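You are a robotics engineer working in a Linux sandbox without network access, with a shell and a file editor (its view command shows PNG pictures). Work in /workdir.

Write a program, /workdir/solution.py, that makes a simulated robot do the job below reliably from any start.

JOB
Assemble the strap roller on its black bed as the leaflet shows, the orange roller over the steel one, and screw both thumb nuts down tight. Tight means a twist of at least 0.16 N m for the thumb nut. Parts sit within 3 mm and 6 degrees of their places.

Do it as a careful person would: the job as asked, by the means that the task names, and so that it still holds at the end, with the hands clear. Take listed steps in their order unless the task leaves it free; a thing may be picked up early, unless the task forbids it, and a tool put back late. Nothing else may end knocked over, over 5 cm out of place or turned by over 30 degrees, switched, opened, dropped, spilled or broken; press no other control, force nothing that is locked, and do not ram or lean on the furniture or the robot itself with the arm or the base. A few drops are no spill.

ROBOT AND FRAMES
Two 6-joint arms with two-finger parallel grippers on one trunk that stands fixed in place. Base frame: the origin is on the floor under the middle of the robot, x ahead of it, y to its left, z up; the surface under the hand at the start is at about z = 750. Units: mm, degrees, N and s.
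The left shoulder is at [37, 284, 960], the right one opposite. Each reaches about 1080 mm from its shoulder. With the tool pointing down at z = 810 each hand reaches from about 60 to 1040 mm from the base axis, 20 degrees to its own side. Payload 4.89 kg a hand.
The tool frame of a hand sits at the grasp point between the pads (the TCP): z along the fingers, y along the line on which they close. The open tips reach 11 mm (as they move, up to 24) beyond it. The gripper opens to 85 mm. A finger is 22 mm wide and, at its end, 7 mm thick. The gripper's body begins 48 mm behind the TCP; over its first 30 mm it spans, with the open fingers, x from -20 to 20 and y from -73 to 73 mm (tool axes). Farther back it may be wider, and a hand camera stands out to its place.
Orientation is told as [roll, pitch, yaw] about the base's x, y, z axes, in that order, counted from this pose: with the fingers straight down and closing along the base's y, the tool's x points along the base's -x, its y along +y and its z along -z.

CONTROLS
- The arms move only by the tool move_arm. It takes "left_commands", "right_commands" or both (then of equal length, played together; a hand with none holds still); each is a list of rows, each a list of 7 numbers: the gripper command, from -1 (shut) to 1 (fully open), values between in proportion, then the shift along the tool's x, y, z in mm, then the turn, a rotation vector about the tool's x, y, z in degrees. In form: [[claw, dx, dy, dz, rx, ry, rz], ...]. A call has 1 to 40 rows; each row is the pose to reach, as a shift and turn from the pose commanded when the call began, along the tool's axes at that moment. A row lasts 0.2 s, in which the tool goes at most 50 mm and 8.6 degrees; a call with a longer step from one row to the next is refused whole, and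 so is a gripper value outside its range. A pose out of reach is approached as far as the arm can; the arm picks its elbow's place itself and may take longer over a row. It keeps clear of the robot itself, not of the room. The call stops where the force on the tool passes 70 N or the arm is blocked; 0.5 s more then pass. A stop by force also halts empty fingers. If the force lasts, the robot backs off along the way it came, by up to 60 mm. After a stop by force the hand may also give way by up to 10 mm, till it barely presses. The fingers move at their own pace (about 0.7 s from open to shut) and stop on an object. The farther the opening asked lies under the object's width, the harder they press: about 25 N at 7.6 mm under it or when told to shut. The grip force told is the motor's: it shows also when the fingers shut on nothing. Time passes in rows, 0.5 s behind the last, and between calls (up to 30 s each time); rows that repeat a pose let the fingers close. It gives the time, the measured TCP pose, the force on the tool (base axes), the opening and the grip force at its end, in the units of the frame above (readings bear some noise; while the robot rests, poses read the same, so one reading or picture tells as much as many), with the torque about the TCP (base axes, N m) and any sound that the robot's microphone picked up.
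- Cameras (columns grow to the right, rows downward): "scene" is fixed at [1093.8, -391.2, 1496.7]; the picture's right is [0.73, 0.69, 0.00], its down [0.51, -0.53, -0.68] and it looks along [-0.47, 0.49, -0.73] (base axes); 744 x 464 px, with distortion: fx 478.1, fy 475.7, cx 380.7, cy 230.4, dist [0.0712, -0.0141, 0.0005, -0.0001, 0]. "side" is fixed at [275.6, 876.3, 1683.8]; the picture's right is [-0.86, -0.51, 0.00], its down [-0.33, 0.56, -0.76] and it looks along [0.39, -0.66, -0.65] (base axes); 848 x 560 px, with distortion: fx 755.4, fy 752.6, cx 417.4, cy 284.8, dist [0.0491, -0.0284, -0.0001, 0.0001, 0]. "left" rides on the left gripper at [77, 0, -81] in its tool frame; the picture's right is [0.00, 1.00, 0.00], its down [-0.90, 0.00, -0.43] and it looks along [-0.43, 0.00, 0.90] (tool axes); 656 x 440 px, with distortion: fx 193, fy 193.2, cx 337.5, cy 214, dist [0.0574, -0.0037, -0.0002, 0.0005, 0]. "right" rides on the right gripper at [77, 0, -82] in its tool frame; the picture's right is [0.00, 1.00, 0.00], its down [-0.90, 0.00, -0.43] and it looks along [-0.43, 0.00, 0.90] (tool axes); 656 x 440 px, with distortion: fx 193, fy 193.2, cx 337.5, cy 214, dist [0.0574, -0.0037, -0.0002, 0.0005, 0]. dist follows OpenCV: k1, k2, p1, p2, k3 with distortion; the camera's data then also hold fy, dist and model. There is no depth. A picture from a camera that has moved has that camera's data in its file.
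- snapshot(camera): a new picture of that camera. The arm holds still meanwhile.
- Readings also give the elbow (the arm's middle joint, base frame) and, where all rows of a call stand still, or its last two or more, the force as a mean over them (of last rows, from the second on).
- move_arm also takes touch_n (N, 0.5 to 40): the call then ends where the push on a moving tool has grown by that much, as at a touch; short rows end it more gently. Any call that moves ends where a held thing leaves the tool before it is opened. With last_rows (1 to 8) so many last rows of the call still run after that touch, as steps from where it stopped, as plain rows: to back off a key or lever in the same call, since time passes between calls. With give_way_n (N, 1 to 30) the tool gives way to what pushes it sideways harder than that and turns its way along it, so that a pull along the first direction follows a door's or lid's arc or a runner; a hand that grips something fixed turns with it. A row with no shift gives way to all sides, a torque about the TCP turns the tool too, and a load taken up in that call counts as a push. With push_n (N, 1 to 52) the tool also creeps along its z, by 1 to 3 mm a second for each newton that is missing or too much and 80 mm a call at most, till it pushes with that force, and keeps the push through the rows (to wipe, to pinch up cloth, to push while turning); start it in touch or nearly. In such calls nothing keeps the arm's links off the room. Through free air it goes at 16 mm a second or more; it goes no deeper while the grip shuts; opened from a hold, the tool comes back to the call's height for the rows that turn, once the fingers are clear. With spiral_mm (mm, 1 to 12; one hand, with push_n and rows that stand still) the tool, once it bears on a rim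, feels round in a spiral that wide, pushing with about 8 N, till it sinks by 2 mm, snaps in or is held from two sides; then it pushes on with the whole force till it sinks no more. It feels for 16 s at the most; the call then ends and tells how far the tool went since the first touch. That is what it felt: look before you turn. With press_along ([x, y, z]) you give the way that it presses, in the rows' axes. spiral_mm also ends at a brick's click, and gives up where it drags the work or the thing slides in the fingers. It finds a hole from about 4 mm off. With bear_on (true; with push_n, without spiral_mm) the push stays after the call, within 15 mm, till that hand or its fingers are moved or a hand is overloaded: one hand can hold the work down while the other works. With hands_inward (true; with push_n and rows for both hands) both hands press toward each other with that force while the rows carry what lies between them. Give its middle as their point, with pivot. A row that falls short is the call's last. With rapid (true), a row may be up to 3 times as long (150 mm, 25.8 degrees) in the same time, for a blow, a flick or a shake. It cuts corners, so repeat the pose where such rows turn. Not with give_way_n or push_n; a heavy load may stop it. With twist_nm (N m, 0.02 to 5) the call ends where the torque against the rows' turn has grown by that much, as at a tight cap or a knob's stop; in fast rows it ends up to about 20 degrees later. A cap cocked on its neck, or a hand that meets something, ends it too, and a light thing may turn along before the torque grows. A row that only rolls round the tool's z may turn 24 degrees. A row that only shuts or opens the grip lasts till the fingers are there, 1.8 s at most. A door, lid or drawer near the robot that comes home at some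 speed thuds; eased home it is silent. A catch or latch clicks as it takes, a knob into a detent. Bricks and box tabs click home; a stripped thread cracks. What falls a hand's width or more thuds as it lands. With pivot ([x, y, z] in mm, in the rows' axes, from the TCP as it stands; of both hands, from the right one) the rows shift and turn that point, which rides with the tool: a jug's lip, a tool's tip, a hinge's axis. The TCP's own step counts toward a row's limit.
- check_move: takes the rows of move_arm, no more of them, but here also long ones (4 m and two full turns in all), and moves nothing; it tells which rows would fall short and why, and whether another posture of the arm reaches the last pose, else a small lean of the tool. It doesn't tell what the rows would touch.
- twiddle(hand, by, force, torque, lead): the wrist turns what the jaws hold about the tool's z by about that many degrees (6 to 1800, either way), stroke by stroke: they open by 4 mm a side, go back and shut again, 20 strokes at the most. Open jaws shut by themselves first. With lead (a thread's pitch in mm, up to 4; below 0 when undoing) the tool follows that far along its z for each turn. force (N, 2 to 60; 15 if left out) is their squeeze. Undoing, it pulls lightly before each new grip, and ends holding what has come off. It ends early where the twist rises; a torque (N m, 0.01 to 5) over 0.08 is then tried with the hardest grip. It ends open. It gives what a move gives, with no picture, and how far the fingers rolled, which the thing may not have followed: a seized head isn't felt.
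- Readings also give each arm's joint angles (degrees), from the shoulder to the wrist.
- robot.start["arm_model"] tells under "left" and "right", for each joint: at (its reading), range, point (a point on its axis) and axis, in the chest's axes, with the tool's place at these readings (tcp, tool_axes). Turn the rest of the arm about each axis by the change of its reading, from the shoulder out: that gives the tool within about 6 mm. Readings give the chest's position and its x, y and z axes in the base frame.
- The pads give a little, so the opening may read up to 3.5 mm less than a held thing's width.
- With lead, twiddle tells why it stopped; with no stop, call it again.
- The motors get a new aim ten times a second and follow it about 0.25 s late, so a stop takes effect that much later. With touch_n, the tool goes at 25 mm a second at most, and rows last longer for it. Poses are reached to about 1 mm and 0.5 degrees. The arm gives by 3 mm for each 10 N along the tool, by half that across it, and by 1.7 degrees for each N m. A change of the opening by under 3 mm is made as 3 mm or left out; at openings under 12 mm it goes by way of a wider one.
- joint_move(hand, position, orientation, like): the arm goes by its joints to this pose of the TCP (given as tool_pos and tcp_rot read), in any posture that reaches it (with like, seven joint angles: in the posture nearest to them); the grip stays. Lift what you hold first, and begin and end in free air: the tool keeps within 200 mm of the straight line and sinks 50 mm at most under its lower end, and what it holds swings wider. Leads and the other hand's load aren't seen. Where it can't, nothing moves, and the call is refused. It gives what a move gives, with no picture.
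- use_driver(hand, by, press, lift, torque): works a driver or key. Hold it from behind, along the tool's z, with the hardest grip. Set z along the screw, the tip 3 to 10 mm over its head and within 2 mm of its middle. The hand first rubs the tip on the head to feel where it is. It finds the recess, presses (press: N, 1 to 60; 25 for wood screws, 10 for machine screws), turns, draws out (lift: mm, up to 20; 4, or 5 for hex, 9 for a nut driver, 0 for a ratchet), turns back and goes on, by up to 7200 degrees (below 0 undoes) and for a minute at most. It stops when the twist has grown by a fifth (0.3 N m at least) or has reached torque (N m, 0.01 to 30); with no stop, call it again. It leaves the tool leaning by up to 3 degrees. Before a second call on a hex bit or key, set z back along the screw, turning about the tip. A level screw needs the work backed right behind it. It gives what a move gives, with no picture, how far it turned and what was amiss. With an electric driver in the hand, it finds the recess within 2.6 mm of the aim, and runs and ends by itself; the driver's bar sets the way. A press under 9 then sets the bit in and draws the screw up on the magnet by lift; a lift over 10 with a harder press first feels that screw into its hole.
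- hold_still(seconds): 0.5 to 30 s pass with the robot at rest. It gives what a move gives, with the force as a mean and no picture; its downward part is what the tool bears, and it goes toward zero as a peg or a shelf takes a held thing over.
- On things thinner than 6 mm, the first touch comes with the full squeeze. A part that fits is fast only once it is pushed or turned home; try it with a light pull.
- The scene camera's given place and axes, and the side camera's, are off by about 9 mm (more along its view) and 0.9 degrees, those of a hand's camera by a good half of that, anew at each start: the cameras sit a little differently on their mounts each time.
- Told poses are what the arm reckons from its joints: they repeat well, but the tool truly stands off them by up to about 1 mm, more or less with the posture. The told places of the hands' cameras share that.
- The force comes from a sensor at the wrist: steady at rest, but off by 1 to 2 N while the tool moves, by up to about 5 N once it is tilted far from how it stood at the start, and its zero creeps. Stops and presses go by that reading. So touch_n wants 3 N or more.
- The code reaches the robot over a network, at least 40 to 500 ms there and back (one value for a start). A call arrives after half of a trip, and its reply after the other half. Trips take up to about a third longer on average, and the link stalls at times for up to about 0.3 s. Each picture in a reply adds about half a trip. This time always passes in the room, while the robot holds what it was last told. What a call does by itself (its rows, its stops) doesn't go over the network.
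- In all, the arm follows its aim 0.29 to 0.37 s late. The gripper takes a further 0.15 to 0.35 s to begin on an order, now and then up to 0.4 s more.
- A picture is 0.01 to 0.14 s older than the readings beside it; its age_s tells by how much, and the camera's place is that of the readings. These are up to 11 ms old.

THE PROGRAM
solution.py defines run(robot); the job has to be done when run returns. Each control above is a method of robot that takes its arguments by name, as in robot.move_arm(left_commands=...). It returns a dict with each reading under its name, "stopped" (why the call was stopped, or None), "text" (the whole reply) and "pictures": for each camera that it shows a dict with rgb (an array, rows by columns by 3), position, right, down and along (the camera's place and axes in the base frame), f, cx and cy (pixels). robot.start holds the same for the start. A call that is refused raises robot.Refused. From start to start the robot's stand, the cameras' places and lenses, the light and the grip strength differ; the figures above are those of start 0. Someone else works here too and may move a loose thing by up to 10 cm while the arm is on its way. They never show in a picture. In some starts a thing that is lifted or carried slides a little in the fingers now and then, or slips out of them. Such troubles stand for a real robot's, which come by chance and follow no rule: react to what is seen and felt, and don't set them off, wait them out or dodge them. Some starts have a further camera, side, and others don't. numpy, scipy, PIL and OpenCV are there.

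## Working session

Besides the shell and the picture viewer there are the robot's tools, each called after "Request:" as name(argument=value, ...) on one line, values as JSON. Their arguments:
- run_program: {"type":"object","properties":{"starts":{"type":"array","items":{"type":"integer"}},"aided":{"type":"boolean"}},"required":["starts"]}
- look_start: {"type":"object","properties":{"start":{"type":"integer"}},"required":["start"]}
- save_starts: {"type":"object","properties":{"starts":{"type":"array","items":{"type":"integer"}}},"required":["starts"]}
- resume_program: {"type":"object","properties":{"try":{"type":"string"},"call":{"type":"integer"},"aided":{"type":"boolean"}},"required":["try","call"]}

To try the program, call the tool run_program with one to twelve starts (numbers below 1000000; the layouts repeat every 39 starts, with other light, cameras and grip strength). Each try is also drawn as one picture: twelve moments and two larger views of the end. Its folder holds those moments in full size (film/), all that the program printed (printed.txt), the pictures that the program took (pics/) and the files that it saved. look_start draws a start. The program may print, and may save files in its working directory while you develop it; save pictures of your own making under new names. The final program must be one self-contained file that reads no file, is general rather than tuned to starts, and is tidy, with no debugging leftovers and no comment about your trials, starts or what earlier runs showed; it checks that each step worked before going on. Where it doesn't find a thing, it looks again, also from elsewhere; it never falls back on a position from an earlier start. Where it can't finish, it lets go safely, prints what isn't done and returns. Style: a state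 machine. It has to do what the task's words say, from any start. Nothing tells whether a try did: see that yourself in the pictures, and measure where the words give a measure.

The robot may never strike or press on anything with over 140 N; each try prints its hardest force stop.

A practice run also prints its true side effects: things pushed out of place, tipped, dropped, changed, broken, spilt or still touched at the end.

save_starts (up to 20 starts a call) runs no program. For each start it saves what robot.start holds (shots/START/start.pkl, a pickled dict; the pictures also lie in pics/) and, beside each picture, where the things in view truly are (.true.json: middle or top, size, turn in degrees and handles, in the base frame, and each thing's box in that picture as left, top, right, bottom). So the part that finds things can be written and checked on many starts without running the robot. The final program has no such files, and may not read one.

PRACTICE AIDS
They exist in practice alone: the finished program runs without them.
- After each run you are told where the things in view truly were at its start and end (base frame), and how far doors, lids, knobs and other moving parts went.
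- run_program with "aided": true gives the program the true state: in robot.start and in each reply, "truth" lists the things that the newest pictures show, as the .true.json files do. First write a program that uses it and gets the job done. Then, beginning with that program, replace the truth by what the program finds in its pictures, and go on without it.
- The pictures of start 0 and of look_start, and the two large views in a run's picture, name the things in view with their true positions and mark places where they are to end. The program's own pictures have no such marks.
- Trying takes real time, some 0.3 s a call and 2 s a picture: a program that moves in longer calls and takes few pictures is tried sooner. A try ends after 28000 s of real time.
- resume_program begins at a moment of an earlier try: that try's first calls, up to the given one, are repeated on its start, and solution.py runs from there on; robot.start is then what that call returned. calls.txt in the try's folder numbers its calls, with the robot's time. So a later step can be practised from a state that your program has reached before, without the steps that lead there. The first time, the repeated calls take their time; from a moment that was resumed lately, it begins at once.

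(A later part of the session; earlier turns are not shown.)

```bash
cd /workdir; cat src/p3_vision.py
```

```text
# ---------------------------------------------------------------- seeing

ARM_ERROR = np.array([0.6, 0.6, 0.5, 0.002, 0.002, 0.002])
MOUNT_ERROR = np.array([5, 5, 6, 0.012, 0.012, 0.012])
ON_A_SURFACE = np.array([8, 8, 0.3, 0.002, 0.002, 0.2])
ANY_WAY = np.array([6, 6, 6, 0.15, 0.15, 0.15])
FINE = (1.5, 1.0, 0.8, 0.7, 0.6)
COARSE = (4, 3, 2.2) + FINE
DIRECTIONS = 8


def camera_pose(picture):
    u, _, v = np.linalg.svd(np.column_stack([picture["right"], picture["down"], picture["along"]]))
    return pose(picture["position"], u @ v)


def ramp(values, low, high):
    return np.clip((values - low) / (high - low), 0, 1)


def colour_share(rgb, colour):
    """How well pixels fit a part's colour, from 0 to 1, in light from deep shade to glare."""
    r, g, b = np.moveaxis(rgb, -1, 0)
    top = np.maximum(np.maximum(r, g), b) + 10
    if colour == "green":
        return ramp((g - r) / top, 0.0, 0.12) * ramp((g - b) / top, -0.04, 0.02)
    if colour == "blue":
        return ramp((b - r) / top, 0.1, 0.3) * ramp((b - g) / top, -0.04, 0.03)
    if colour == "orange":
        return ramp((r - b) / top, 0.25, 0.45) * ramp((r - g) / (r - b + 10).clip(1), 0.3, 0.45)
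    if colour == "brass":
        return (ramp((r - b) / top, 0.25, 0.5) * ramp((r - g) / (r - b + 10).clip(1), 0.55, 0.42)
                * ramp((r - g) / top, -0.12, -0.03))
    grey = ramp((top - 10 - np.minimum(np.minimum(r, g), b)) / top, 0.6, 0.4)
    return grey * ramp(top, 230, 170) if colour == "black" else grey


class View:
    """A picture of a hand's camera. Its fix is the twist from the told pose of the tool to the true one."""

    def __init__(self, hand, picture):
        self.hand, self.opening = hand, round(hand.opening)
        self.image = cv2.GaussianBlur(picture["rgb"].astype(np.float32), (0, 0), 0.7)
        self.focal = np.array([picture["f"], picture.get("fy", picture["f"])])
        self.centre = np.array([picture["cx"], picture["cy"]])
        self.distortion = np.array(picture.get("dist", np.zeros(5)), float)
        self.told = camera_pose(picture) @ inverse(hand.told_mount)
        self.fix = np.zeros(6)
        self.maps = {}

    @property
    def tool(self):
        return nudged(self.told, self.fix)

    @property
    def camera(self):
        return self.tool @ self.hand.mount

    def project(self, points):
        """Pixels of points, their derivatives by the points, and which of them lie well inside the picture."""
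        camera = self.camera
        local = (points - camera[:3, 3]) @ camera[:3, :3]
        depth = np.maximum(local[:, 2:], 1.0)
        flat = local[:, :2] / depth
        x, y = flat.T
        k1, k2, p1, p2, k3 = self.distortion
        r = np.minimum(x * x + y * y, 4.0)
        swell = 1 + r * (k1 + r * (k2 + r * k3))
        skew = np.c_[2 * p1 * x * y + p2 * (r + 2 * x * x), p1 * (r + 2 * y * y) + 2 * p2 * x * y]
        pixels = (flat * swell[:, None] + skew) * self.focal + self.centre
        slope = (camera[:3, :2].T - flat[:, :, None] * camera[:3, 2]) * (self.focal * swell[:, None] / depth)[:, :, None]
        inside = (depth[:, 0] > 20) & (r < 2.5) & ((pixels > 8) & (pixels < np.array(self.image.shape[1::-1]) - 8)).all(1)
        return pixels, slope, inside

    def sample(self, pixels):
        pixels = pixels.astype(np.float32)
        return cv2.remap(self.image, pixels[..., 0], pixels[..., 1], cv2.INTER_CUBIC, borderMode=cv2.BORDER_REPLICATE)

    def showing(self, thing, scene):
        """The thing's edge samples that this picture shows, and their share of those that face the camera."""
        place, eye, shape = thing.place(self.tool), self.camera[:3, 3], thing.kind.shape
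        facing = shape.seen_from(apply(inverse(place), eye))
        points = apply(place, shape.points[facing])
        inside = self.project(points)[2] & (np.linalg.norm(points - eye, axis=1) < 650)
        index, points = facing[inside], points[inside]
        screens = [hand_body(self.opening, False).at(self.tool)]
        for other in scene:
            if other is not thing and other.pose is not None and other.holder in (None, self.hand):
                screens.append(other.kind.shape.body.at(other.place(self.tool)))
        index = index[~Boxes.join(screens).hides(eye, points, 0.8)]
        return index, len(index) / max(len(facing), 1)

    def match(self, thing, index, width):
        """Looks for edges across the thing's samples: their points, pixel gradients, offsets, support and lengths."""
        place, shape = thing.place(self.tool), thing.kind.shape
        points = apply(place, shape.points[index])
        pixels, slope, _ = self.project(points)
        along = (slope @ (shape.along[index] @ place[:3, :3].T)[:, :, None])[:, :, 0]
        length = np.minimum(np.linalg.norm(along, axis=1) * shape.length[index], 4.0)
        along = unit(along)
        across = along[:, ::-1] * [1, -1]
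        steps = np.arange(-int(5 * width) - 4, int(5 * width) + 5) / 2
        line = pixels[:, None] + across[:, None] * steps[:, None]
        before, middle, after = (self.sample(line + shift * along[:, None]) for shift in (-1, 0, 1))
        profile = (before + middle + after) / 3
        rise = np.linalg.norm(profile[:, 2:] - profile[:, :-2], axis=2)
        sideways = np.linalg.norm(after - before, axis=2)[:, 2:-2] / 2
        left, peak, right = rise[:, :-2], rise[:, 1:-1], rise[:, 2:]
        found = (peak > left) & (peak >= right)
        offsets = steps[2:-2] + found * 0.25 * (left - right) / np.minimum(left - 2 * peak + right, -1e-6)
        strength = np.maximum(peak - 1.5 * sideways, 0) * 160 / (profile[:, 2:-2].max(2) + 60)
        weights = found * strength / (strength + 10) * np.exp(-offsets ** 2 / (2 * width ** 2))
        support = weights.sum(1)
        offset = (weights * offsets).sum(1) / (support + 1e-9)
        return points, (across[:, None] @ slope)[:, 0], offset, support, length

    def colour_fit(self, thing, index):
        """How well the faces next to the thing's samples have its colour."""
        place, shape = thing.place(self.tool), thing.kind.shape
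        rays = unit(apply(inverse(place), self.camera[:3, 3]) - shape.points[index])
        faces = np.where(((rays * shape.face[index]).sum(1) < (rays * shape.other_face[index]).sum(1))[:, None],
                         shape.face[index], shape.other_face[index])
        pixels = self.project(apply(place, shape.points[index] - 2.5 * faces))[0]
        return colour_share(self.sample(pixels[None])[0], thing.kind.colour).mean()


def fit(views, scene, free, widths=FINE, used=None, arm_error=ARM_ERROR, calibrate=False):
    """Moves the views, the free things and, if asked, the camera mounts until the models' edges lie on the pictures'.

    free maps a thing to the spread of its present pose; used lists the things whose edges count. Without an
    arm_error the views stay as they are.
    """
    used = [t for t in (scene if used is None else used) if t.pose is not None]
    hands = list({id(v.hand): v.hand for v in views}.values()) if calibrate else []
    moving = [] if arm_error is None else views
    column = {id(item): 6 * k for k, item in enumerate([*hands, *moving, *free])}
    starts = {thing: thing.pose for thing in free}
    spread = np.concatenate([MOUNT_ERROR] * len(hands) + [arm_error] * len(moving) + list(free.values()))
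    for turn, width in enumerate(widths):
        if turn % 3 == 0:
            shown = [(v, t, v.showing(t, scene)[0]) for v in views for t in used if t.holder in (None, v.hand)]
        errors = [h.mount_error for h in hands] + [v.fix for v in moving] + [difference(t.pose, starts[t]) for t in free]
        normal, pull = np.diag(spread ** -2.0), -np.concatenate(errors) / spread ** 2
        for view, thing, index in shown:
            if len(index) < 4:
                continue
            points, gradient, offset, support, length = view.match(thing, index, width)
            weight = support / (support + 0.15) * length / 3 / max(width, 0.7) ** 2

            def lever(frame, axes=LEVEL):
                return np.c_[gradient @ axes, np.cross(points - frame[:3, 3], gradient) @ axes]

            terms = {id(view): -lever(view.tool)} if moving and not thing.holder else {}
            if thing in free:
                terms[id(thing)] = lever(thing.place(view.tool), view.tool[:3, :3] if thing.holder else LEVEL)
            if calibrate:
                terms[id(view.hand)] = -lever(view.camera, view.camera[:3, :3])
            if terms:
                rows = np.hstack(list(terms.values()))
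                at = np.concatenate([column[key] + np.arange(6) for key in terms])
                normal[np.ix_(at, at)] += rows.T @ (rows * weight[:, None])
                pull[at] += rows.T @ (weight * offset)
        change = iter(np.linalg.solve(normal, pull).reshape(-1, 6))
        for hand in hands:
            hand.mount_error = hand.mount_error + next(change)
        for view in moving:
            view.fix = view.fix + next(change)
        for thing in free:
            thing.pose = nudged(thing.pose, next(change))


def evidence(thing, views, scene):
    """How well the pictures bear out the thing's pose, from 0 to 1; None if none of them shows enough of it."""
    scores, weights = [], []
    for view in views:
        index, share = view.showing(thing, scene)
        if share > 0.25 and len(index) >= 12:
            *_, support, length = view.match(thing, index, 0.8)
            edges = np.average(support / (support + 0.15), weights=length)
            scores.append(edges * (0.4 + 0.6 * min(1.0, view.colour_fit(thing, index) / 0.6)))
            weights.append(length.sum() * share)
    return np.average(scores, weights=weights) if scores else None


def search_maps(view):
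    """The picture without distortion, and per direction how near each pixel is to an edge that runs that way."""
    if not view.maps:
        lens = np.array([[view.focal[0], 0, view.centre[0]], [0, view.focal[1], view.centre[1]], [0, 0, 1]])
        image = cv2.undistort(view.image, lens, view.distortion)
        dx, dy = (cv2.Sobel(image, cv2.CV_32F, *order) / 8 for order in ((1, 0), (0, 1)))
        cos, sin = (dx * dx - dy * dy).sum(2), (2 * dx * dy).sum(2)
        energy = np.hypot(cos, sin) + 1e-6
        strength = np.sqrt(energy) * 160 / (image.max(2) + 60)
        strength = strength ** 2 / (strength ** 2 + 8 ** 2)
        layers = []
        for angle in np.arange(DIRECTIONS) * 2 * np.pi / DIRECTIONS:
            layer = strength * ramp((cos * np.cos(angle) + sin * np.sin(angle)) / energy, 0.45, 0.9)
            layers.append(cv2.GaussianBlur(cv2.dilate(layer.astype(np.float32), np.ones((2, 2))), (0, 0), 0.7))
        view.maps = {"image": image, "edges": np.array(layers)}
    return view.maps


def pinhole_cells(view, points, shifts):
    """Flat pixel numbers in the search maps for all points under all shifts; 0 where they leave the picture."""
    camera = view.camera
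    lens = np.array([[view.focal[0], 0, view.centre[0] + 0.5], [0, view.focal[1], view.centre[1] + 0.5], [0, 0, 1]])
    to_pixels = camera[:3, :3] @ lens.T
    base, moved = ((points - camera[:3, 3]) @ to_pixels).astype(np.float32), (shifts @ to_pixels).astype(np.float32)
    scale = 1 / np.maximum(moved[:, None, 2] + base[:, 2], 10)
    u, v = (((moved[:, None, k] + base[:, k]) * scale).astype(np.int32) for k in (0, 1))
    rows, columns = view.image.shape[:2]
    return np.where((u > 0) & (u < columns) & (v > 0) & (v < rows), v * columns + u, 0)


def covered(view, things):
    """The pixels of the search maps that the hand and the given things take up."""
    mask = np.zeros(view.image.shape[:2], np.uint8)
    boxes = Boxes.join([hand_body(view.opening, False).at(view.tool), bodies(things)])
    signs = np.array(list(product((1, -1), repeat=3)))
    for middle, axes, half in zip(boxes.middle, boxes.axes, boxes.half):
        local = apply(inverse(view.camera), middle + (signs * (half + 0.5)) @ axes.T)
        if local[:, 2].min() > 5:
            corners = local[:, :2] / local[:, 2:] * view.focal + view.centre
            cv2.fillConvexPoly(mask, cv2.convexHull(np.round(corners).astype(np.int32)), 1)
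    mask[0, 0] = 1
    return mask.astype(bool)


def candidates(kind, views, known, spots, turns, count):
    """The poses that match the pictures best, coarsely, among all the given spots and (turn, height) pairs."""
    shape, layers = kind.shape, []
    middle = shape.points.mean(0)
    likely, seen = np.zeros(len(spots)), np.zeros(len(spots))
    for view in views:
        maps, hidden = search_maps(view), covered(view, known)
        colour = colour_share(maps["image"], kind.colour).astype(np.float32)
        layers.append((view, np.where(hidden, 0.3, maps["edges"]).astype(np.float32).ravel(),
                       np.where(hidden, 0.4, colour).ravel()))
        cells = pinhole_cells(view, np.outer([h for _, h in (turns[0], turns[-1])], Z) + middle[2] * Z, spots)
        near = cv2.dilate(cv2.blur(colour * ~hidden, (3, 3)), np.ones((5, 5))).ravel()
        likely += near[cells].max(1)
        seen += ~hidden.ravel()[cells].all(1)
    spots = spots[(seen > 0) & (likely > 0.3 * seen)]
    tiles = np.unique(np.floor(spots / 70), axis=0, return_inverse=True)[1].ravel()
    results = []
    for tile in np.unique(tiles):
        group = spots[tiles == tile]
        centre = group.mean(0)
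        for turn, height in turns:
            place, total, weight = pose(centre + height * Z, turn), 0.0, 1e-9
            for view, edges, colour in layers:
                eye = view.camera[:3, 3]
                if not view.project(centre[None])[2][0]:
                    continue
                index = shape.outline_from(tuple(np.round(unit(apply(inverse(place), eye)) * 8)))
                points = apply(place, shape.points[index])
                along = (view.project(points)[1] @ (shape.along[index] @ turn.T)[:, :, None])[:, :, 0]
                layer = np.round(np.arctan2(-along[:, 0], along[:, 1]) * DIRECTIONS / np.pi).astype(int) % DIRECTIONS
                inner = apply(place, (shape.points[index[::3]] + middle) / 2)
                cells = pinhole_cells(view, np.vstack([points, inner]), group - centre)
                score = edges[cells[:, :len(index)] + layer * colour.size].mean(1)
                closeness = np.linalg.norm(eye - centre) ** -2
                total = total + closeness * score * (0.4 + 0.6 * colour[cells[:, len(index):]].mean(1))
                weight += closeness
            if weight > 1e-9:
                best = np.argmax(total)
                results.append((total[best] / weight, pose(group[best] + height * Z, turn)))
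    chosen = []
    for _, place in sorted(results, key=lambda result: -result[0]):
        if all(mismatch(kind, place, other) > 6 for other in chosen):
            chosen.append(place)
            if len(chosen) == count:
                break
    return chosen


def nearest_alike(kind, place, turn):
    """The same pose of a symmetric part, told with the axes that are nearest to the given ones."""
    options = place[:3, :3] @ np.array(kind.alike or [LEVEL])
    return pose(place[:3, 3], options[np.argmax((options * turn).sum((1, 2)))])


def mismatch(kind, place, other):
    """The largest distance between matching points of a part in two poses."""
    points = kind.shape.points[::15]
    place = nearest_alike(kind, place, other[:3, :3])
    return np.linalg.norm(apply(place, points) - apply(other, points), axis=1).max()


def resting_turns(kind, rests, frame):
    """(turn, height) pairs for all headings of the given ways to rest."""
    step = np.degrees(3.5 / np.linalg.norm(kind.shape.points[:, :2], axis=1).max())
    return [(about(Z, heading) @ frame[:3, :3] @ turn, height) for turn, height, period in rests
            for heading in np.linspace(0, period, int(np.ceil(period / min(step, 15))), endpoint=False)]


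def grid(xs, ys, step):
    return np.array([(x, y, 0.0) for x in np.arange(xs[0], xs[1] + 0.1, step) for y in np.arange(ys[0], ys[1] + 0.1, step)])


def best_pose(thing, places, views, scene, spread):
    """Refines each pose against the pictures, and returns the best with its evidence. The thing keeps its own pose."""
    kept, best = thing.pose, (0.0, None)
    for place in places:
        thing.pose = place
        fit(views, scene, {thing: spread}, (2.5, 1.8, 1.3, 1.0, 0.8, 0.7), [thing], arm_error=None)
        best = max(best, (evidence(thing, views, scene) or 0.0, thing.pose), key=lambda result: result[0])
    thing.pose = kept
    return best
```

```bash
cd /workdir; cat src/p4_hand.py; cat dev/lib.py; cat dev/t1.py
```

```text
# ---------------------------------------------------------------- moving

REACH_MARGIN = 4.0
WRIST_LIMIT = 166.0


class Trouble(Exception):
    """A step did not go as planned."""


class Lost(Trouble):
    """The part has left the fingers."""


def raised(place, height):
    return pose(place[:3, 3] + height * Z, place[:3, :3])


def backed(tool, distance):
    return tool @ pose(-distance * Z)


def lean_of(place, up=1):
    """The angle between a pose's z and the vertical."""
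    return np.degrees(np.arccos(np.clip(up * place[2, 2], -1, 1)))


class Hand:
    """One arm: its geometry, its camera's mount and its commands. Its poses are true ones unless called told."""

    def __init__(self, robot, name):
        self.robot, self.name = robot, name
        self.side = 1 if name == "left" else -1
        model, chest = robot.start["arm_model"][name], np.array(robot.start["chest position"])
        self.shoulder = chest + model["point"][0]
        self.read(robot.start)
        self.aim, self.asked = self.told, FULL_OPENING
        self.told_mount = inverse(self.told) @ camera_pose(robot.start["pictures"][name])
        self.mount_error, self.fix = np.zeros(6), np.zeros(6)
        self.held = None

    @property
    def mount(self):
        return self.told_mount @ nudged(np.eye(4), self.mount_error)

    @property
    def tool(self):
        return nudged(self.told, self.fix)

    def read(self, reply):
        turn = Rotation.from_euler("xyz", reply[self.name + "_tcp_rot"], degrees=True).as_matrix()
        self.told = pose(reply[self.name + "_tool_pos"], turn @ DOWN)
        self.opening = reply[self.name + "_opening"]
        self.force = np.array(reply[self.name + "_wrist_force"])
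        self.torque = np.array(reply[self.name + "_ft_torque"])
        self.reply = reply

    def wrist(self, tool):
        """Where the hand's and the forearm's ends of the wrist are, and the arm's sideways axis."""
        near = tool[:3, 3] - HAND_LENGTH * tool[:3, 2]
        x, y = (near - self.shoulder)[:2]
        heading = np.arctan2(y, x) + self.side * np.arcsin(min(1.0, SIDE_OFFSET / np.hypot(x, y)))
        sideways = np.array([-np.sin(heading), np.cos(heading), 0])
        z = tool[:3, 2]
        ahead = unit([-z[2] * sideways[1], z[2] * sideways[0], z[0] * sideways[1] - z[1] * sideways[0]])
        return near, near - WRIST_OFFSET * ahead, sideways

    def reach(self, tool):
        """How much farther the arm could stretch at this pose, and how far its last joint is turned."""
        near, far, sideways = self.wrist(tool)
        span = far - self.shoulder
        stretch = np.linalg.norm(span - (span @ sideways) * sideways)
        return UPPER_ARM + FOREARM - stretch, np.degrees(np.arctan2((far - near) @ tool[:3, 1], (far - near) @ tool[:3, 0]))

    def reaches(self, tool, margin=REACH_MARGIN):
        spare, roll = self.reach(tool)
        return spare >= margin and abs(roll) <= WRIST_LIMIT and lean_of(tool, -1) < 68

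    def body(self, tool, opening):
        """The gripper, and where it leans far also the wrist."""
        gripper = hand_body(round(opening)).at(tool)
        if lean_of(tool, -1) < 20:
            return gripper
        near, far, sideways = self.wrist(tool)
        ahead = unit(near - far)
        return Boxes.join([gripper, Boxes([beam(near, far, sideways, 45, 45), beam(
            far - 55 * self.side * sideways, far + 180 * self.side * sideways, ahead, 50, 50)])])

    def between(self, start, goal):
        """A function that gives the poses along a straight move; the wrist turns the way that its limits allow."""
        swings, spins = [], []
        for tool in (start, goal):
            axis = np.cross(-Z, tool[:3, 2])
            swings.append(unit(axis) * lean_of(tool, -1))
            upright = about(swings[-1], -1) @ tool[:3, :3] @ DOWN
            spins.append(np.degrees(np.arctan2(upright[1, 0], upright[0, 0])))
        rolled = self.reach(goal)[1] - self.reach(start)[1]
        spins[1] += 360 * np.round((rolled - spins[1] + spins[0]) / 360)

        def at(share):
            swing, spin, place = ((1 - share) * a + share * b for a, b in (swings, spins, (start[:3, 3], goal[:3, 3])))
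            return pose(place, about(swing, 1) @ about(Z, spin) @ DOWN)

        return at, np.linalg.norm(goal[:3, 3] - start[:3, 3]), np.hypot(np.linalg.norm(swings[1] - swings[0]), spins[1] - spins[0])

    def play(self, tools, opening=None, **options):
        """Runs the poses as rows, and returns why the move was stopped, if it was."""
        self.asked = self.asked if opening is None else min(max(opening, 0.0), FULL_OPENING)
        tools = [nudged(tool, -self.fix) for tool in tools]
        for first in range(0, len(tools), 40):
            chunk = tools[first:first + 40]
            steps = [inverse(self.aim) @ tool for tool in chunk]
            rows = [np.r_[2 * self.asked / FULL_OPENING - 1, s[:3, 3], np.degrees(rotvec(s[:3, :3]))].tolist() for s in steps]
            self.read(self.robot.move_arm(**{self.name + "_commands": rows}, **options))
            stopped, lag = self.reply["stopped"], difference(self.told, chunk[-1])
            astray = np.linalg.norm(lag[:3]) > 1.2 + 0.35 * np.linalg.norm(self.force) or np.linalg.norm(lag[3:]) > 0.02
            self.aim = self.told if stopped or astray or "push_n" in options else chunk[-1]
            self.check_grip()
            if stopped:
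                return stopped
        return None

    def check_grip(self):
        left = "left the tool" in (self.reply["stopped"] or "")
        if self.held and (left or self.opening < min(width for _, width, *_ in self.held.kind.jaws) - 4):
            raise Lost("the part has left the fingers")

    @property
    def aimed(self):
        return nudged(self.aim, self.fix)

    def follow(self, way, opening=None, step=None, **options):
        """Moves through the poses in straight lines, easing into and out of each."""
        step = step or (25.0 if self.held else 45.0)
        tools, start = [], self.aimed
        for goal in way:
            at, length, angle = self.between(start, goal)
            count = max(1, int(np.ceil(max(length / step, angle / 7.5))))
            speeds = np.r_[0.33, 0.67, np.ones(count - 2), 0.67, 0.33] if count > 1 and step > 8 else np.ones(count)
            tools += [at(share) for share in np.cumsum(speeds) / speeds.sum()]
            start = goal
        return self.play(tools + [start], opening, **options)

    def set_fingers(self, opening):
        self.play([self.aimed] * 2, opening)

    def look(self):
        view = View(self, self.robot.snapshot(camera=self.name)["pictures"][self.name])
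        view.fix = self.fix.copy()
        return view
import glob,pickle,json,time,sys
for f in sorted(glob.glob('/workdir/src/p[0-9]*.py')): exec(compile(open(f).read(),f,'exec'))
from PIL import Image
class FakeRobot:
    def __init__(s,start): s.start=start
def overlay(view,scene,crop=None,scale=3):
    im=cv2.resize(np.clip(view.image,0,255).astype(np.uint8),None,fx=scale,fy=scale,interpolation=cv2.INTER_CUBIC)
    for t in scene:
        if t.pose is None or t.holder not in (None,view.hand): continue
        idx,_=view.showing(t,scene)
        if len(idx)==0: continue
        for u in view.project(apply(t.place(view.tool),t.kind.shape.points[idx]))[0]:
            cv2.circle(im,(int(((u[0]+.5)*scale-.5)*16),int(((u[1]+.5)*scale-.5)*16)),14,(255,0,255),-1,cv2.LINE_AA,4)
    if crop: im=im[crop[1]*scale:crop[3]*scale,crop[0]*scale:crop[2]*scale]
    return np.ascontiguousarray(im[::-1,::-1])
def save(ims,name,cols=2):
    ims=list(ims)
    while len(ims)%cols: ims.append(ims[0]*0)
    Image.fromarray(np.vstack([np.hstack(ims[i:i+cols]) for i in range(0,len(ims),cols)])).save('/workdir/v/'+name+'.png')
LAYOUT=[(CHEEK,45,150,37,0),(CHEEK,45,-132,37,-90),(STEEL,57,-235,19,0),(RUBBER,-3,-235,19,0),(PAD,-37,150,14,0),(PAD,-37,-127,14,0),(BRIDGE,-55,-245,14,0),(NUT,57,-330,8.5,15),(NUT,57,-390,8.5,15),(GUIDE,-30,-380,23.5,90)]
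BEDS=[(760,155),(860,105),(760,55),(810,155),(810,105),(860,5),(810,55),(760,105)]
def bed_of(s):
    for f in glob.glob(f'/workdir/shots/{s%39}/pics/*.true.json'):
        for t in json.load(open(f))['things']:
            if t['name']=='rubber roller': return (t['centre'][0]+3,t['centre'][1]+235)
def true_scene(b):
    B=pose([b[0],b[1],774]); return [Thing(BED,B),Thing(BOARD,B)]+[Thing(k,B@pose([x,y,z],about(Z,a))) for k,x,y,z,a in LAYOUT]
NAMES={CHEEK:'cheek',STEEL:'steel',RUBBER:'rubber',PAD:'pad',BRIDGE:'bridge',NUT:'nut',GUIDE:'guide',BED:'bed',BOARD:'board'}
exec(open('/workdir/dev/lib.py').read())
R=FakeRobot(pickle.load(open('/workdir/shots/18/start.pkl','rb'))); H={n:Hand(R,n) for n in('left','right')}
print(H['left'].reach(H['left'].told),H['right'].reach(H['right'].told), H['left'].reach(pose([600,200,1000],about(Z,50)@DOWN)))
shots=pickle.load(open('/workdir/runs/005_start18/shots.pkl','rb')); P,T,mount,fix=pickle.load(open('/workdir/dev/meas.pkl','rb'))
for n in H: H[n].mount_error=mount[n]
V=[View(H[s[0]],s[2]) for s in shots]; S=true_scene((760,55))
t=time.time()
for v in V: fit([v],S,{})
print(time.time()-t)
for th in S: print(NAMES[th.kind],[round(float(e),2) for e in (evidence(th,[v],S) for v in V) if e is not None] if th.kind is not BOARD else '')
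def boxes(view,body,im,crop,scale=3):
    im=np.ascontiguousarray(im[::-1,::-1]); sg=np.array(list(product((1,-1),repeat=3)))
    for m,a,h in zip(body.middle,body.axes,body.half):
        c=m+(sg*h)@a.T
        for i in range(8):
            for j in range(i):
                if (sg[i]!=sg[j]).sum()==1:
                    p,_,ok=view.project(np.linspace(c[i],c[j],30)); p=((p[ok]+.5-crop[:2])*scale-.5).astype(np.int32)
                    if len(p)>1: cv2.polylines(im,[p],False,(0,255,255),1,cv2.LINE_AA)
    return im[::-1,::-1]
crop=(190,20,490,300)
save([boxes(V[i],Boxes.join([bodies([S[1]]),hand_body(85,False).at(V[i].tool)]),overlay(V[i],S,crop),crop) for i in (24,28,33,45)],'a')
```

View /workdir/start0/pics/000_scene.png

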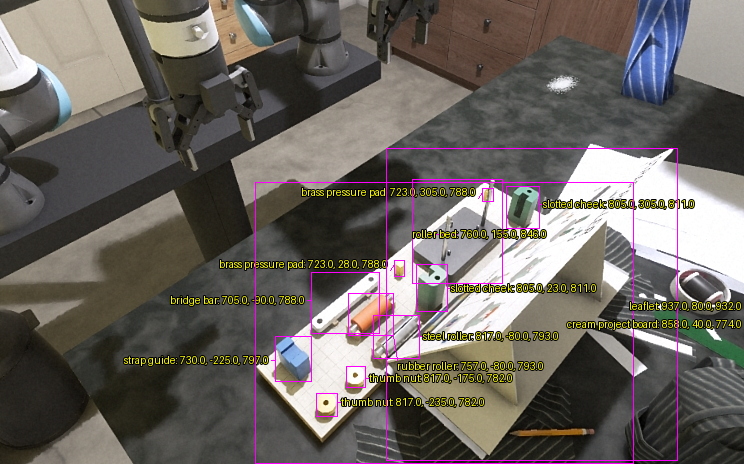

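View /workdir/start0/pics/000_side.png

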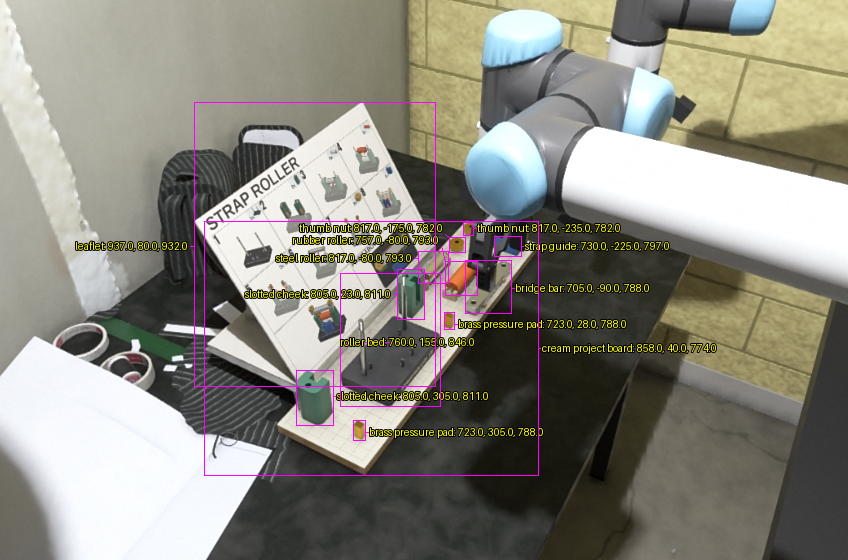

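```bash
cd /workdir; cat solution.py; cat dev/base.py; ls v | head -50; cat runs/006_start2/calls.txt | head -20; python3 -c "
import json,glob
f=sorted(glob.glob('shots/0/pics/*.true.json'))[0]
print(f); d=json.load(open(f)); print(d.keys())
for t in d['things']: print(t)
"
```

```text
import numpy as np, cv2, pickle, json
from scipy.spatial.transform import Rotation as Rot

R0 = np.diag([-1.0, 1.0, -1.0])
def orient(roll=0, pitch=0, yaw=0):
    return Rot.from_euler('xyz', [roll, pitch, yaw], degrees=True).as_matrix() @ R0

class Arm:
    def __init__(s, robot, hand):
        s.robot, s.hand = robot, hand
        s.last = robot.start
        s.p = np.array(robot.start[hand+'_tool_pos'], float)
        s.R = orient(*robot.start[hand+'_tcp_rot'])
        s.claw = 1.0
    def meas(s):
        return np.array(s.last[s.hand+'_tool_pos'], float), orient(*s.last[s.hand+'_tcp_rot'])
    def rows(s, way, step=45, turn=8):
        rows=[]; p0,Ra=s.p,s.R; c0=s.claw
        for p,R,c in way:
            p=p0 if p is None else np.array(p,float); R=Ra if R is None else R; c=c0 if c is None else c
            rv=Rot.from_matrix(Ra.T@R).as_rotvec()
            n=max(1,int(np.ceil(max(np.linalg.norm(p-p0)/step,np.degrees(np.linalg.norm(rv))/turn))))
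            for i in range(1,n+1):
                q=p0+(p-p0)*i/n; Q=Ra@Rot.from_rotvec(rv*i/n).as_matrix()
                rows.append([c,*(s.R.T@(q-s.p)),*np.degrees(Rot.from_matrix(s.R.T@Q).as_rotvec())])
            p0,Ra,c0=p,R,c
        return [[float(x) for x in r] for r in rows],p0,Ra,c0
    def path(s, way, step=45, turn=8, **kw):
        rows,p,R,c=s.rows(way,step,turn)
        r=s.robot.move_arm(**{s.hand+'_commands':rows},**kw)
        s.last=r; s.claw=c
        if r['stopped'] or kw.get('push_n') or kw.get('give_way_n'):
            s.p,s.R=s.meas()
        else:
            s.p,s.R=p,R
        return r
    def go(s,p=None,R=None,claw=None,**kw):
        return s.path([(p,R,claw)],**kw)
    def brief(s):
        r=s.last;h=s.hand
        return f"t={r['clock']} p={r[h+'_tool_pos']} rot={r[h+'_tcp_rot']} F={r[h+'_wrist_force']} T={r[h+'_ft_torque']} o={r[h+'_opening']} g={r[h+'_gripper_force']} stop={r['stopped']}"

# closed-form elbow/wrist test for the UR-like arm
def arm_solution(hand, p, R):
    """returns (stretch fraction: distance shoulder->wrist1, wrist roll reading)"""
    sg = 1 if hand == 'left' else -1
    c = np.asarray(p, float) - 242.0*R[:, 2] - np.array([60, 420*sg, 960.0])
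    rho = np.hypot(c[0], c[1])
    az = np.arctan2(c[1], c[0]) + sg*np.arcsin(134.0/rho)
    lat = np.array([-np.sin(az), np.cos(az), 0])
    a = np.cross(R[:, 2], lat); a /= np.linalg.norm(a)
    w = c - 100.0*a
    d = np.linalg.norm(w - (w@lat)*lat)
    roll = np.degrees(np.arctan2(-R[:, 1]@a, -R[:, 0]@a))
    return d, roll*sg
def elbow(d):
    return np.degrees(np.arccos(np.clip((d*d-425**2-392**2)/(2*425*392),-1,1)))

def rz(a): return Rot.from_euler('z',a,degrees=True).as_matrix()
def box(lo,hi,R=np.eye(3),p=np.zeros(3)):
    lo,hi=np.array(lo,float),np.array(hi,float)
    return (R@((lo+hi)/2)+p, R, (hi-lo)/2)
def tip(w): return 11+np.sqrt(57.5**2-(w/2-5.5)**2)-44
def link(a,b,hx,hy):
    a,b=np.array([0,*a],float),np.array([0,*b],float); z=(b-a)/np.linalg.norm(b-a); x=np.array([1.,0,0])
    return ((a+b)/2,np.column_stack([x,np.cross(z,x),z]),np.array([hx,hy,np.linalg.norm(b-a)/2]))
def hand_boxes(w):
    t=tip(w); f=(85-w)/85; B=[]
    for s in(1,-1):
        B.append(box([-11,min(s*w/2,s*(w/2+7.5)),t-38],[11,max(s*w/2,s*(w/2+7.5)),t]))
        B.append(box([-13.5,min(s*(w/2+1),s*(w/2+16)),t-50],[13.5,max(s*(w/2+1),s*(w/2+16)),t-35]))
        B.append(link((s*(w/2+8),t-40),(s*(w/2+28),t-52),13.5,7))
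        B.append(link((s*(w/2+25),t-46),(s*(62-7*f),-93+24*f),14,7.5))
        B.append(link((s*13,-77),(s*(w/2+7.7),t-42),19.5,6))
    B.append(box([-20,-45,-100],[20,45,-62]))
    B.append(box([-38,-38,-290],[38,38,-80]))
    B.append(box([-60,-24,-132],[-35,24,-78]))
    Rc=Rot.from_euler('y',-25.5,degrees=True).as_matrix()
    B.append((np.array([83.,0,-94]),Rc,np.array([16.,16,16])))
    B.append(box([35,-8,-130],[80,8,-95]))
    return B
def stack(B): return tuple(np.array([b[i] for b in B]) for i in range(3))
def moved(S,p,R): return (S[0]@R.T+p, R@S[1], S[2])
def gaps(A,B):
    d=B[0][None]-A[0][:,None]
    a=np.broadcast_to(A[1].transpose(0,2,1)[:,None],d.shape+(3,)); b=np.broadcast_to(B[1].transpose(0,2,1)[None],d.shape+(3,))
    c=np.cross(a[:,:,:,None],b[:,:,None]).reshape(d.shape[:2]+(9,3)); n=np.linalg.norm(c,axis=-1,keepdims=True)
    c=np.where(n>1e-4,c/np.maximum(n,1e-4),a[:,:,:1])
    ax=np.concatenate([a,b,c],2)
    s=np.abs((ax*d[:,:,None]).sum(-1))-(np.abs(ax@A[1][:,None])*A[2][:,None,None]).sum(-1)-(np.abs(ax@B[1][None])*B[2][None,:,None]).sum(-1)
    return s.max(-1)
def world0(b):
    o=np.array([b[0],b[1],0.]);B=[]
    def add(c,s): B.append((o+c,np.eye(3),np.array(s)/2))
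    add([45,150,811],[42,34,74]);add([45,-132,811],[34,42,74]);add([-37,150,788],[14,11,28]);add([-37,-127,788],[14,11,28])
    add([57,-235,791],[34,100,34]);add([-3,-235,791],[34,100,34]);add([-55,-245,784],[36,148,20]);add([-30,-380,797],[52,26,47])
    add([57,-330,782],[30,30,17]);add([57,-390,782],[30,30,17]);add([0,0,784],[96,164,20]);add([14,62,846],[12,12,144]);add([14,-62,846],[12,12,144])
    add([0,0,724],[2000,2000,100])
    u=np.array([0.588,0,0.809]);n=np.array([-0.809,0,0.588])
    B.append((o+[177,-75,932]-n*48,np.column_stack([u,[0,1,0],n]),np.array([170,210,50.])))
    return stack(B)

def run(robot):
    L=Arm(robot,'left'); A=Arm(robot,'right'); b=np.array([760,55,774.]); shots=[]
    def cl(w): return 2*w/85-1
    def snap(a,name): shots.append((a.hand,name,robot.snapshot(camera=a.hand)['pictures'][a.hand],a.meas()))
    def rep(a,tag):
        m=a.meas(); print(tag,np.round(m[0]-a.p,1),np.round(np.degrees(Rot.from_matrix(m[1]@a.R.T).as_rotvec()),2),a.brief().split('F=')[1], a.last['clock'])
    A.go([450,-450,1050]); L.go([700,200,1000]); rep(L,'big')
    for i in range(3): L.path([(None,None,None)]*3); rep(L,'still')
    L.last=robot.hold_still(seconds=2); rep(L,'hold')
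    for d in [(.3,0,0)]*4+[(-.3,0,0)]*3+[(0,1,0)]*3+[(0,-1,0)]*2+[(0,0,-5)]*3+[(0,0,-30)]+[(30,0,0),(-30,0,0)]:
        L.path([(L.p+d,None,None),(None,None,None)]); rep(L,str(d))
    for w in(70,56,40,24,14,0,85):
        L.go(None,None,cl(w)); rep(L,f'w{w}'); snap(L,f'w{w}')
    # undersides
    L.go([560,130,880],rz(-90)@orient(0,-75,0))
    for name,p,yaw,w in [('cheek',[45-5,-132,70],0,42),('guide',[-30,-380,45],90,52),('nut',[57,-390,26],0,29),('bridge',[-55,-245,33],90,24)]:
        p=b+p; R=orient(0,0,yaw)
        A.path([([*A.p[:2],1000],None,None),([*p[:2],1000],R,cl(w+16)),(p+[0,0,40],None,None)]); A.go(p,step=10); rep(A,name+' at')
        A.go(None,None,-1); rep(A,name+' shut'); snap(A,name)
        A.go(p+[0,0,30],step=10); A.go([*p[:2],1000]); rep(A,name+' up')
        Rs=rz(70)@orient(0,-65,0)
        A.go([600,-110 if name!='bridge' else -100,1000],R); A.go([570,-100 if name=='cheek' else -70,940],Rs); rep(A,name+' show'); snap(L,name+' under'); snap(A,name+' held')
        A.go([600,-110,1000],R); A.path([([*p[:2],1000],R,None),(p+[0,0,20],None,None)]); A.go(p+[0,0,-2],step=2,touch_n=4); rep(A,name+' down'); print(A.last['text'][-300:])
        A.go(None,None,cl(w+16)); A.go(p+[0,0,60])
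    pickle.dump(shots,open('shots.pkl','wb'))
    A.go([500,-450,1050]); L.go([560,200,1050],R0)
    L.go([b[0]-80,b[1]+40,900],orient(0,0,90),-1); L.go([b[0]-80,b[1]+40,774+35]); rep(L,'push0')
    L.go([b[0]-45,b[1]+40,774+35],step=1,touch_n=25); rep(L,'push'); L.go([b[0]-80,b[1]+40,774+35]); L.go([b[0]-80,b[1]+40,950]); snap(L,'end')
import numpy as np, cv2, pickle, json
from scipy.spatial.transform import Rotation as Rot

R0 = np.diag([-1.0, 1.0, -1.0])
def orient(roll=0, pitch=0, yaw=0):
    return Rot.from_euler('xyz', [roll, pitch, yaw], degrees=True).as_matrix() @ R0

class Arm:
    def __init__(s, robot, hand):
        s.robot, s.hand = robot, hand
        s.last = robot.start
        s.p = np.array(robot.start[hand+'_tool_pos'], float)
        s.R = orient(*robot.start[hand+'_tcp_rot'])
        s.claw = 1.0
    def meas(s):
        return np.array(s.last[s.hand+'_tool_pos'], float), orient(*s.last[s.hand+'_tcp_rot'])
    def rows(s, way, step=45, turn=8):
        rows=[]; p0,Ra=s.p,s.R; c0=s.claw
        for p,R,c in way:
            p=p0 if p is None else np.array(p,float); R=Ra if R is None else R; c=c0 if c is None else c
            rv=Rot.from_matrix(Ra.T@R).as_rotvec()
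            n=max(1,int(np.ceil(max(np.linalg.norm(p-p0)/step,np.degrees(np.linalg.norm(rv))/turn))))
            for i in range(1,n+1):
                q=p0+(p-p0)*i/n; Q=Ra@Rot.from_rotvec(rv*i/n).as_matrix()
                rows.append([c,*(s.R.T@(q-s.p)),*np.degrees(Rot.from_matrix(s.R.T@Q).as_rotvec())])
            p0,Ra,c0=p,R,c
        return [[float(x) for x in r] for r in rows],p0,Ra,c0
    def path(s, way, step=45, turn=8, **kw):
        rows,p,R,c=s.rows(way,step,turn)
        r=s.robot.move_arm(**{s.hand+'_commands':rows},**kw)
        s.last=r; s.claw=c
        if r['stopped'] or kw.get('push_n') or kw.get('give_way_n'):
            s.p,s.R=s.meas()
        else:
            s.p,s.R=p,R
        return r
    def go(s,p=None,R=None,claw=None,**kw):
        return s.path([(p,R,claw)],**kw)
    def brief(s):
        r=s.last;h=s.hand
        return f"t={r['clock']} p={r[h+'_tool_pos']} rot={r[h+'_tcp_rot']} F={r[h+'_wrist_force']} T={r[h+'_ft_torque']} o={r[h+'_opening']} g={r[h+'_gripper_force']} stop={r['stopped']}"

# closed-form elbow/wrist test for the UR-like arm
def arm_solution(hand, p, R):
    """returns (stretch fraction: distance shoulder->wrist1, wrist roll reading)"""
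    sg = 1 if hand == 'left' else -1
    c = np.asarray(p, float) - 242.0*R[:, 2] - np.array([60, 420*sg, 960.0])
    rho = np.hypot(c[0], c[1])
    az = np.arctan2(c[1], c[0]) + sg*np.arcsin(134.0/rho)
    lat = np.array([-np.sin(az), np.cos(az), 0])
    a = np.cross(R[:, 2], lat); a /= np.linalg.norm(a)
    w = c - 100.0*a
    d = np.linalg.norm(w - (w@lat)*lat)
    roll = np.degrees(np.arctan2(-R[:, 1]@a, -R[:, 0]@a))
    return d, roll*sg
def elbow(d):
    return np.degrees(np.arccos(np.clip((d*d-425**2-392**2)/(2*425*392),-1,1)))

def rz(a): return Rot.from_euler('z',a,degrees=True).as_matrix()
def box(lo,hi,R=np.eye(3),p=np.zeros(3)):
    lo,hi=np.array(lo,float),np.array(hi,float)
    return (R@((lo+hi)/2)+p, R, (hi-lo)/2)
def tip(w): return 11+np.sqrt(57.5**2-(w/2-5.5)**2)-44
def link(a,b,hx,hy):
    a,b=np.array([0,*a],float),np.array([0,*b],float); z=(b-a)/np.linalg.norm(b-a); x=np.array([1.,0,0])
    return ((a+b)/2,np.column_stack([x,np.cross(z,x),z]),np.array([hx,hy,np.linalg.norm(b-a)/2]))
def hand_boxes(w):
    t=tip(w); f=(85-w)/85; B=[]
    for s in(1,-1):
        B.append(box([-11,min(s*w/2,s*(w/2+7.5)),t-38],[11,max(s*w/2,s*(w/2+7.5)),t]))
        B.append(box([-13.5,min(s*(w/2+1),s*(w/2+16)),t-50],[13.5,max(s*(w/2+1),s*(w/2+16)),t-35]))
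        B.append(link((s*(w/2+8),t-40),(s*(w/2+28),t-52),13.5,7))
        B.append(link((s*(w/2+25),t-46),(s*(62-7*f),-93+24*f),14,7.5))
        B.append(link((s*13,-77),(s*(w/2+7.7),t-42),19.5,6))
    B.append(box([-20,-45,-100],[20,45,-62]))
    B.append(box([-38,-38,-290],[38,38,-80]))
    B.append(box([-60,-24,-132],[-35,24,-78]))
    Rc=Rot.from_euler('y',-25.5,degrees=True).as_matrix()
    B.append((np.array([83.,0,-94]),Rc,np.array([16.,16,16])))
    B.append(box([35,-8,-130],[80,8,-95]))
    return B
def stack(B): return tuple(np.array([b[i] for b in B]) for i in range(3))
def moved(S,p,R): return (S[0]@R.T+p, R@S[1], S[2])
def gaps(A,B):
    d=B[0][None]-A[0][:,None]
    a=np.broadcast_to(A[1].transpose(0,2,1)[:,None],d.shape+(3,)); b=np.broadcast_to(B[1].transpose(0,2,1)[None],d.shape+(3,))
    c=np.cross(a[:,:,:,None],b[:,:,None]).reshape(d.shape[:2]+(9,3)); n=np.linalg.norm(c,axis=-1,keepdims=True)
    c=np.where(n>1e-4,c/np.maximum(n,1e-4),a[:,:,:1])
    ax=np.concatenate([a,b,c],2)
    s=np.abs((ax*d[:,:,None]).sum(-1))-(np.abs(ax@A[1][:,None])*A[2][:,None,None]).sum(-1)-(np.abs(ax@B[1][None])*B[2][None,:,None]).sum(-1)
    return s.max(-1)
def world0(b):
    o=np.array([b[0],b[1],0.]);B=[]
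    def add(c,s): B.append((o+c,np.eye(3),np.array(s)/2))
    add([45,150,811],[42,34,74]);add([45,-132,811],[34,42,74]);add([-37,150,788],[14,11,28]);add([-37,-127,788],[14,11,28])
    add([57,-235,791],[34,100,34]);add([-3,-235,791],[34,100,34]);add([-55,-245,784],[36,148,20]);add([-30,-380,797],[52,26,47])
    add([57,-330,782],[30,30,17]);add([57,-390,782],[30,30,17]);add([0,0,784],[96,164,20]);add([14,62,846],[12,12,144]);add([14,-62,846],[12,12,144])
    add([0,0,724],[2000,2000,100])
    u=np.array([0.588,0,0.809]);n=np.array([-0.809,0,0.588])
    B.append((o+[177,-75,932]-n*48,np.column_stack([u,[0,1,0],n]),np.array([170,210,50.])))
    return stack(B)
a.png
b.png
1 2.0 s move_arm
2 3.6 s move_arm
3 5.0 s move_arm
4 6.4 s move_arm
5 7.8 s move_arm
6 10.4 s hold_still
7 11.6 s move_arm
8 12.8 s move_arm
9 14.0 s move_arm
10 15.2 s move_arm
11 16.4 s move_arm
12 17.6 s move_arm
13 18.8 s move_arm
14 20.0 s move_arm
15 21.2 s move_arm
16 22.4 s move_arm
17 23.6 s move_arm
18 24.8 s move_arm
19 26.0 s move_arm
20 27.2 s move_arm
shots/0/pics/000_left.true.json
dict_keys(['time_s', 'things'])
{'name': 'slotted cheek', 'centre': [805.0, 305.0, 811.0], 'size': [34.0, 42.0, 74.0], 'yaw': 90.0, 'tilt': 0, 'foot_top_z': [774.0, 848.0], 'box': [369, 251, 390, 286]}
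{'name': 'brass pressure pad', 'centre': [723.0, 305.0, 788.0], 'size': [11.0, 14.0, 28.0], 'yaw': -90.0, 'tilt': 0, 'foot_top_z': [774.0, 802.0], 'box': [376, 228, 383, 240]}
{'name': 'slotted cheek', 'centre': [805.0, 23.0, 811.0], 'size': [34.0, 42.0, 74.0], 'yaw': 0.0, 'tilt': 0, 'foot_top_z': [774.0, 848.0], 'box': [254, 251, 275, 284]}
{'name': 'brass pressure pad', 'centre': [723.0, 28.0, 788.0], 'size': [11.0, 14.0, 28.0], 'yaw': -90.0, 'tilt': 0, 'foot_top_z': [774.0, 802.0], 'box': [256, 227, 266, 238]}
{'name': 'steel roller', 'centre': [817.0, -80.0, 793.0], 'size': [30.0, 30.0, 97.0], 'yaw': -166.0, 'tilt': 90, 'foot_top_z': [778.0, 808.0], 'box': [200, 259, 234, 272]}
{'name': 'rubber roller', 'centre': [757.0, -80.0, 793.0], 'size': [30.0, 30.0, 97.0], 'yaw': -166.0, 'tilt': 90, 'foot_top_z': [778.0, 808.0], 'box': [192, 239, 239, 253]}
{'name': 'bridge bar', 'centre': [705.0, -90.0, 788.0], 'size': [148.0, 24.0, 12.0], 'yaw': -90.0, 'tilt': 0, 'foot_top_z': [782.0, 794.0], 'box': [168, 219, 242, 232]}
{'name': 'strap guide', 'centre': [730.0, -225.0, 797.0], 'size': [52.0, 26.0, 47.0], 'yaw': 0.0, 'tilt': 0, 'foot_top_z': [774.0, 821.0], 'box': [120, 221, 162, 253]}
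{'name': 'thumb nut', 'centre': [817.0, -175.0, 782.0], 'size': [30.0, 30.0, 17.0], 'yaw': -90.0, 'tilt': 0, 'foot_top_z': [774.0, 791.0], 'box': [175, 258, 192, 270]}
{'name': 'thumb nut', 'centre': [817.0, -235.0, 782.0], 'size': [30.0, 30.0, 17.0], 'yaw': -90.0, 'tilt': 0, 'foot_top_z': [774.0, 791.0], 'box': [149, 257, 167, 271]}
{'name': 'roller bed', 'centre': [760.0, 155.0, 846.0], 'size': [164.0, 96.0, 144.0], 'yaw': -90.0, 'tilt': 0, 'foot_top_z': [774.0, 918.0], 'box': [275, 226, 352, 295]}
{'name': 'cream project board', 'centre': [858.0, 40.0, 774.0], 'size': [620.0, 345.0, 49.0], 'yaw': -90.0, 'tilt': 0, 'foot_top_z': [750.0, 799.0], 'box': [121, 210, 400, 294]}
{'name': 'leaflet', 'centre': [937.0, 80.0, 932.0], 'size': [420.0, 193.0, 265.0], 'yaw': -90.0, 'tilt': 0, 'foot_top_z': [799.0, 1064.0], 'box': [124, 275, 382, 451]}
```

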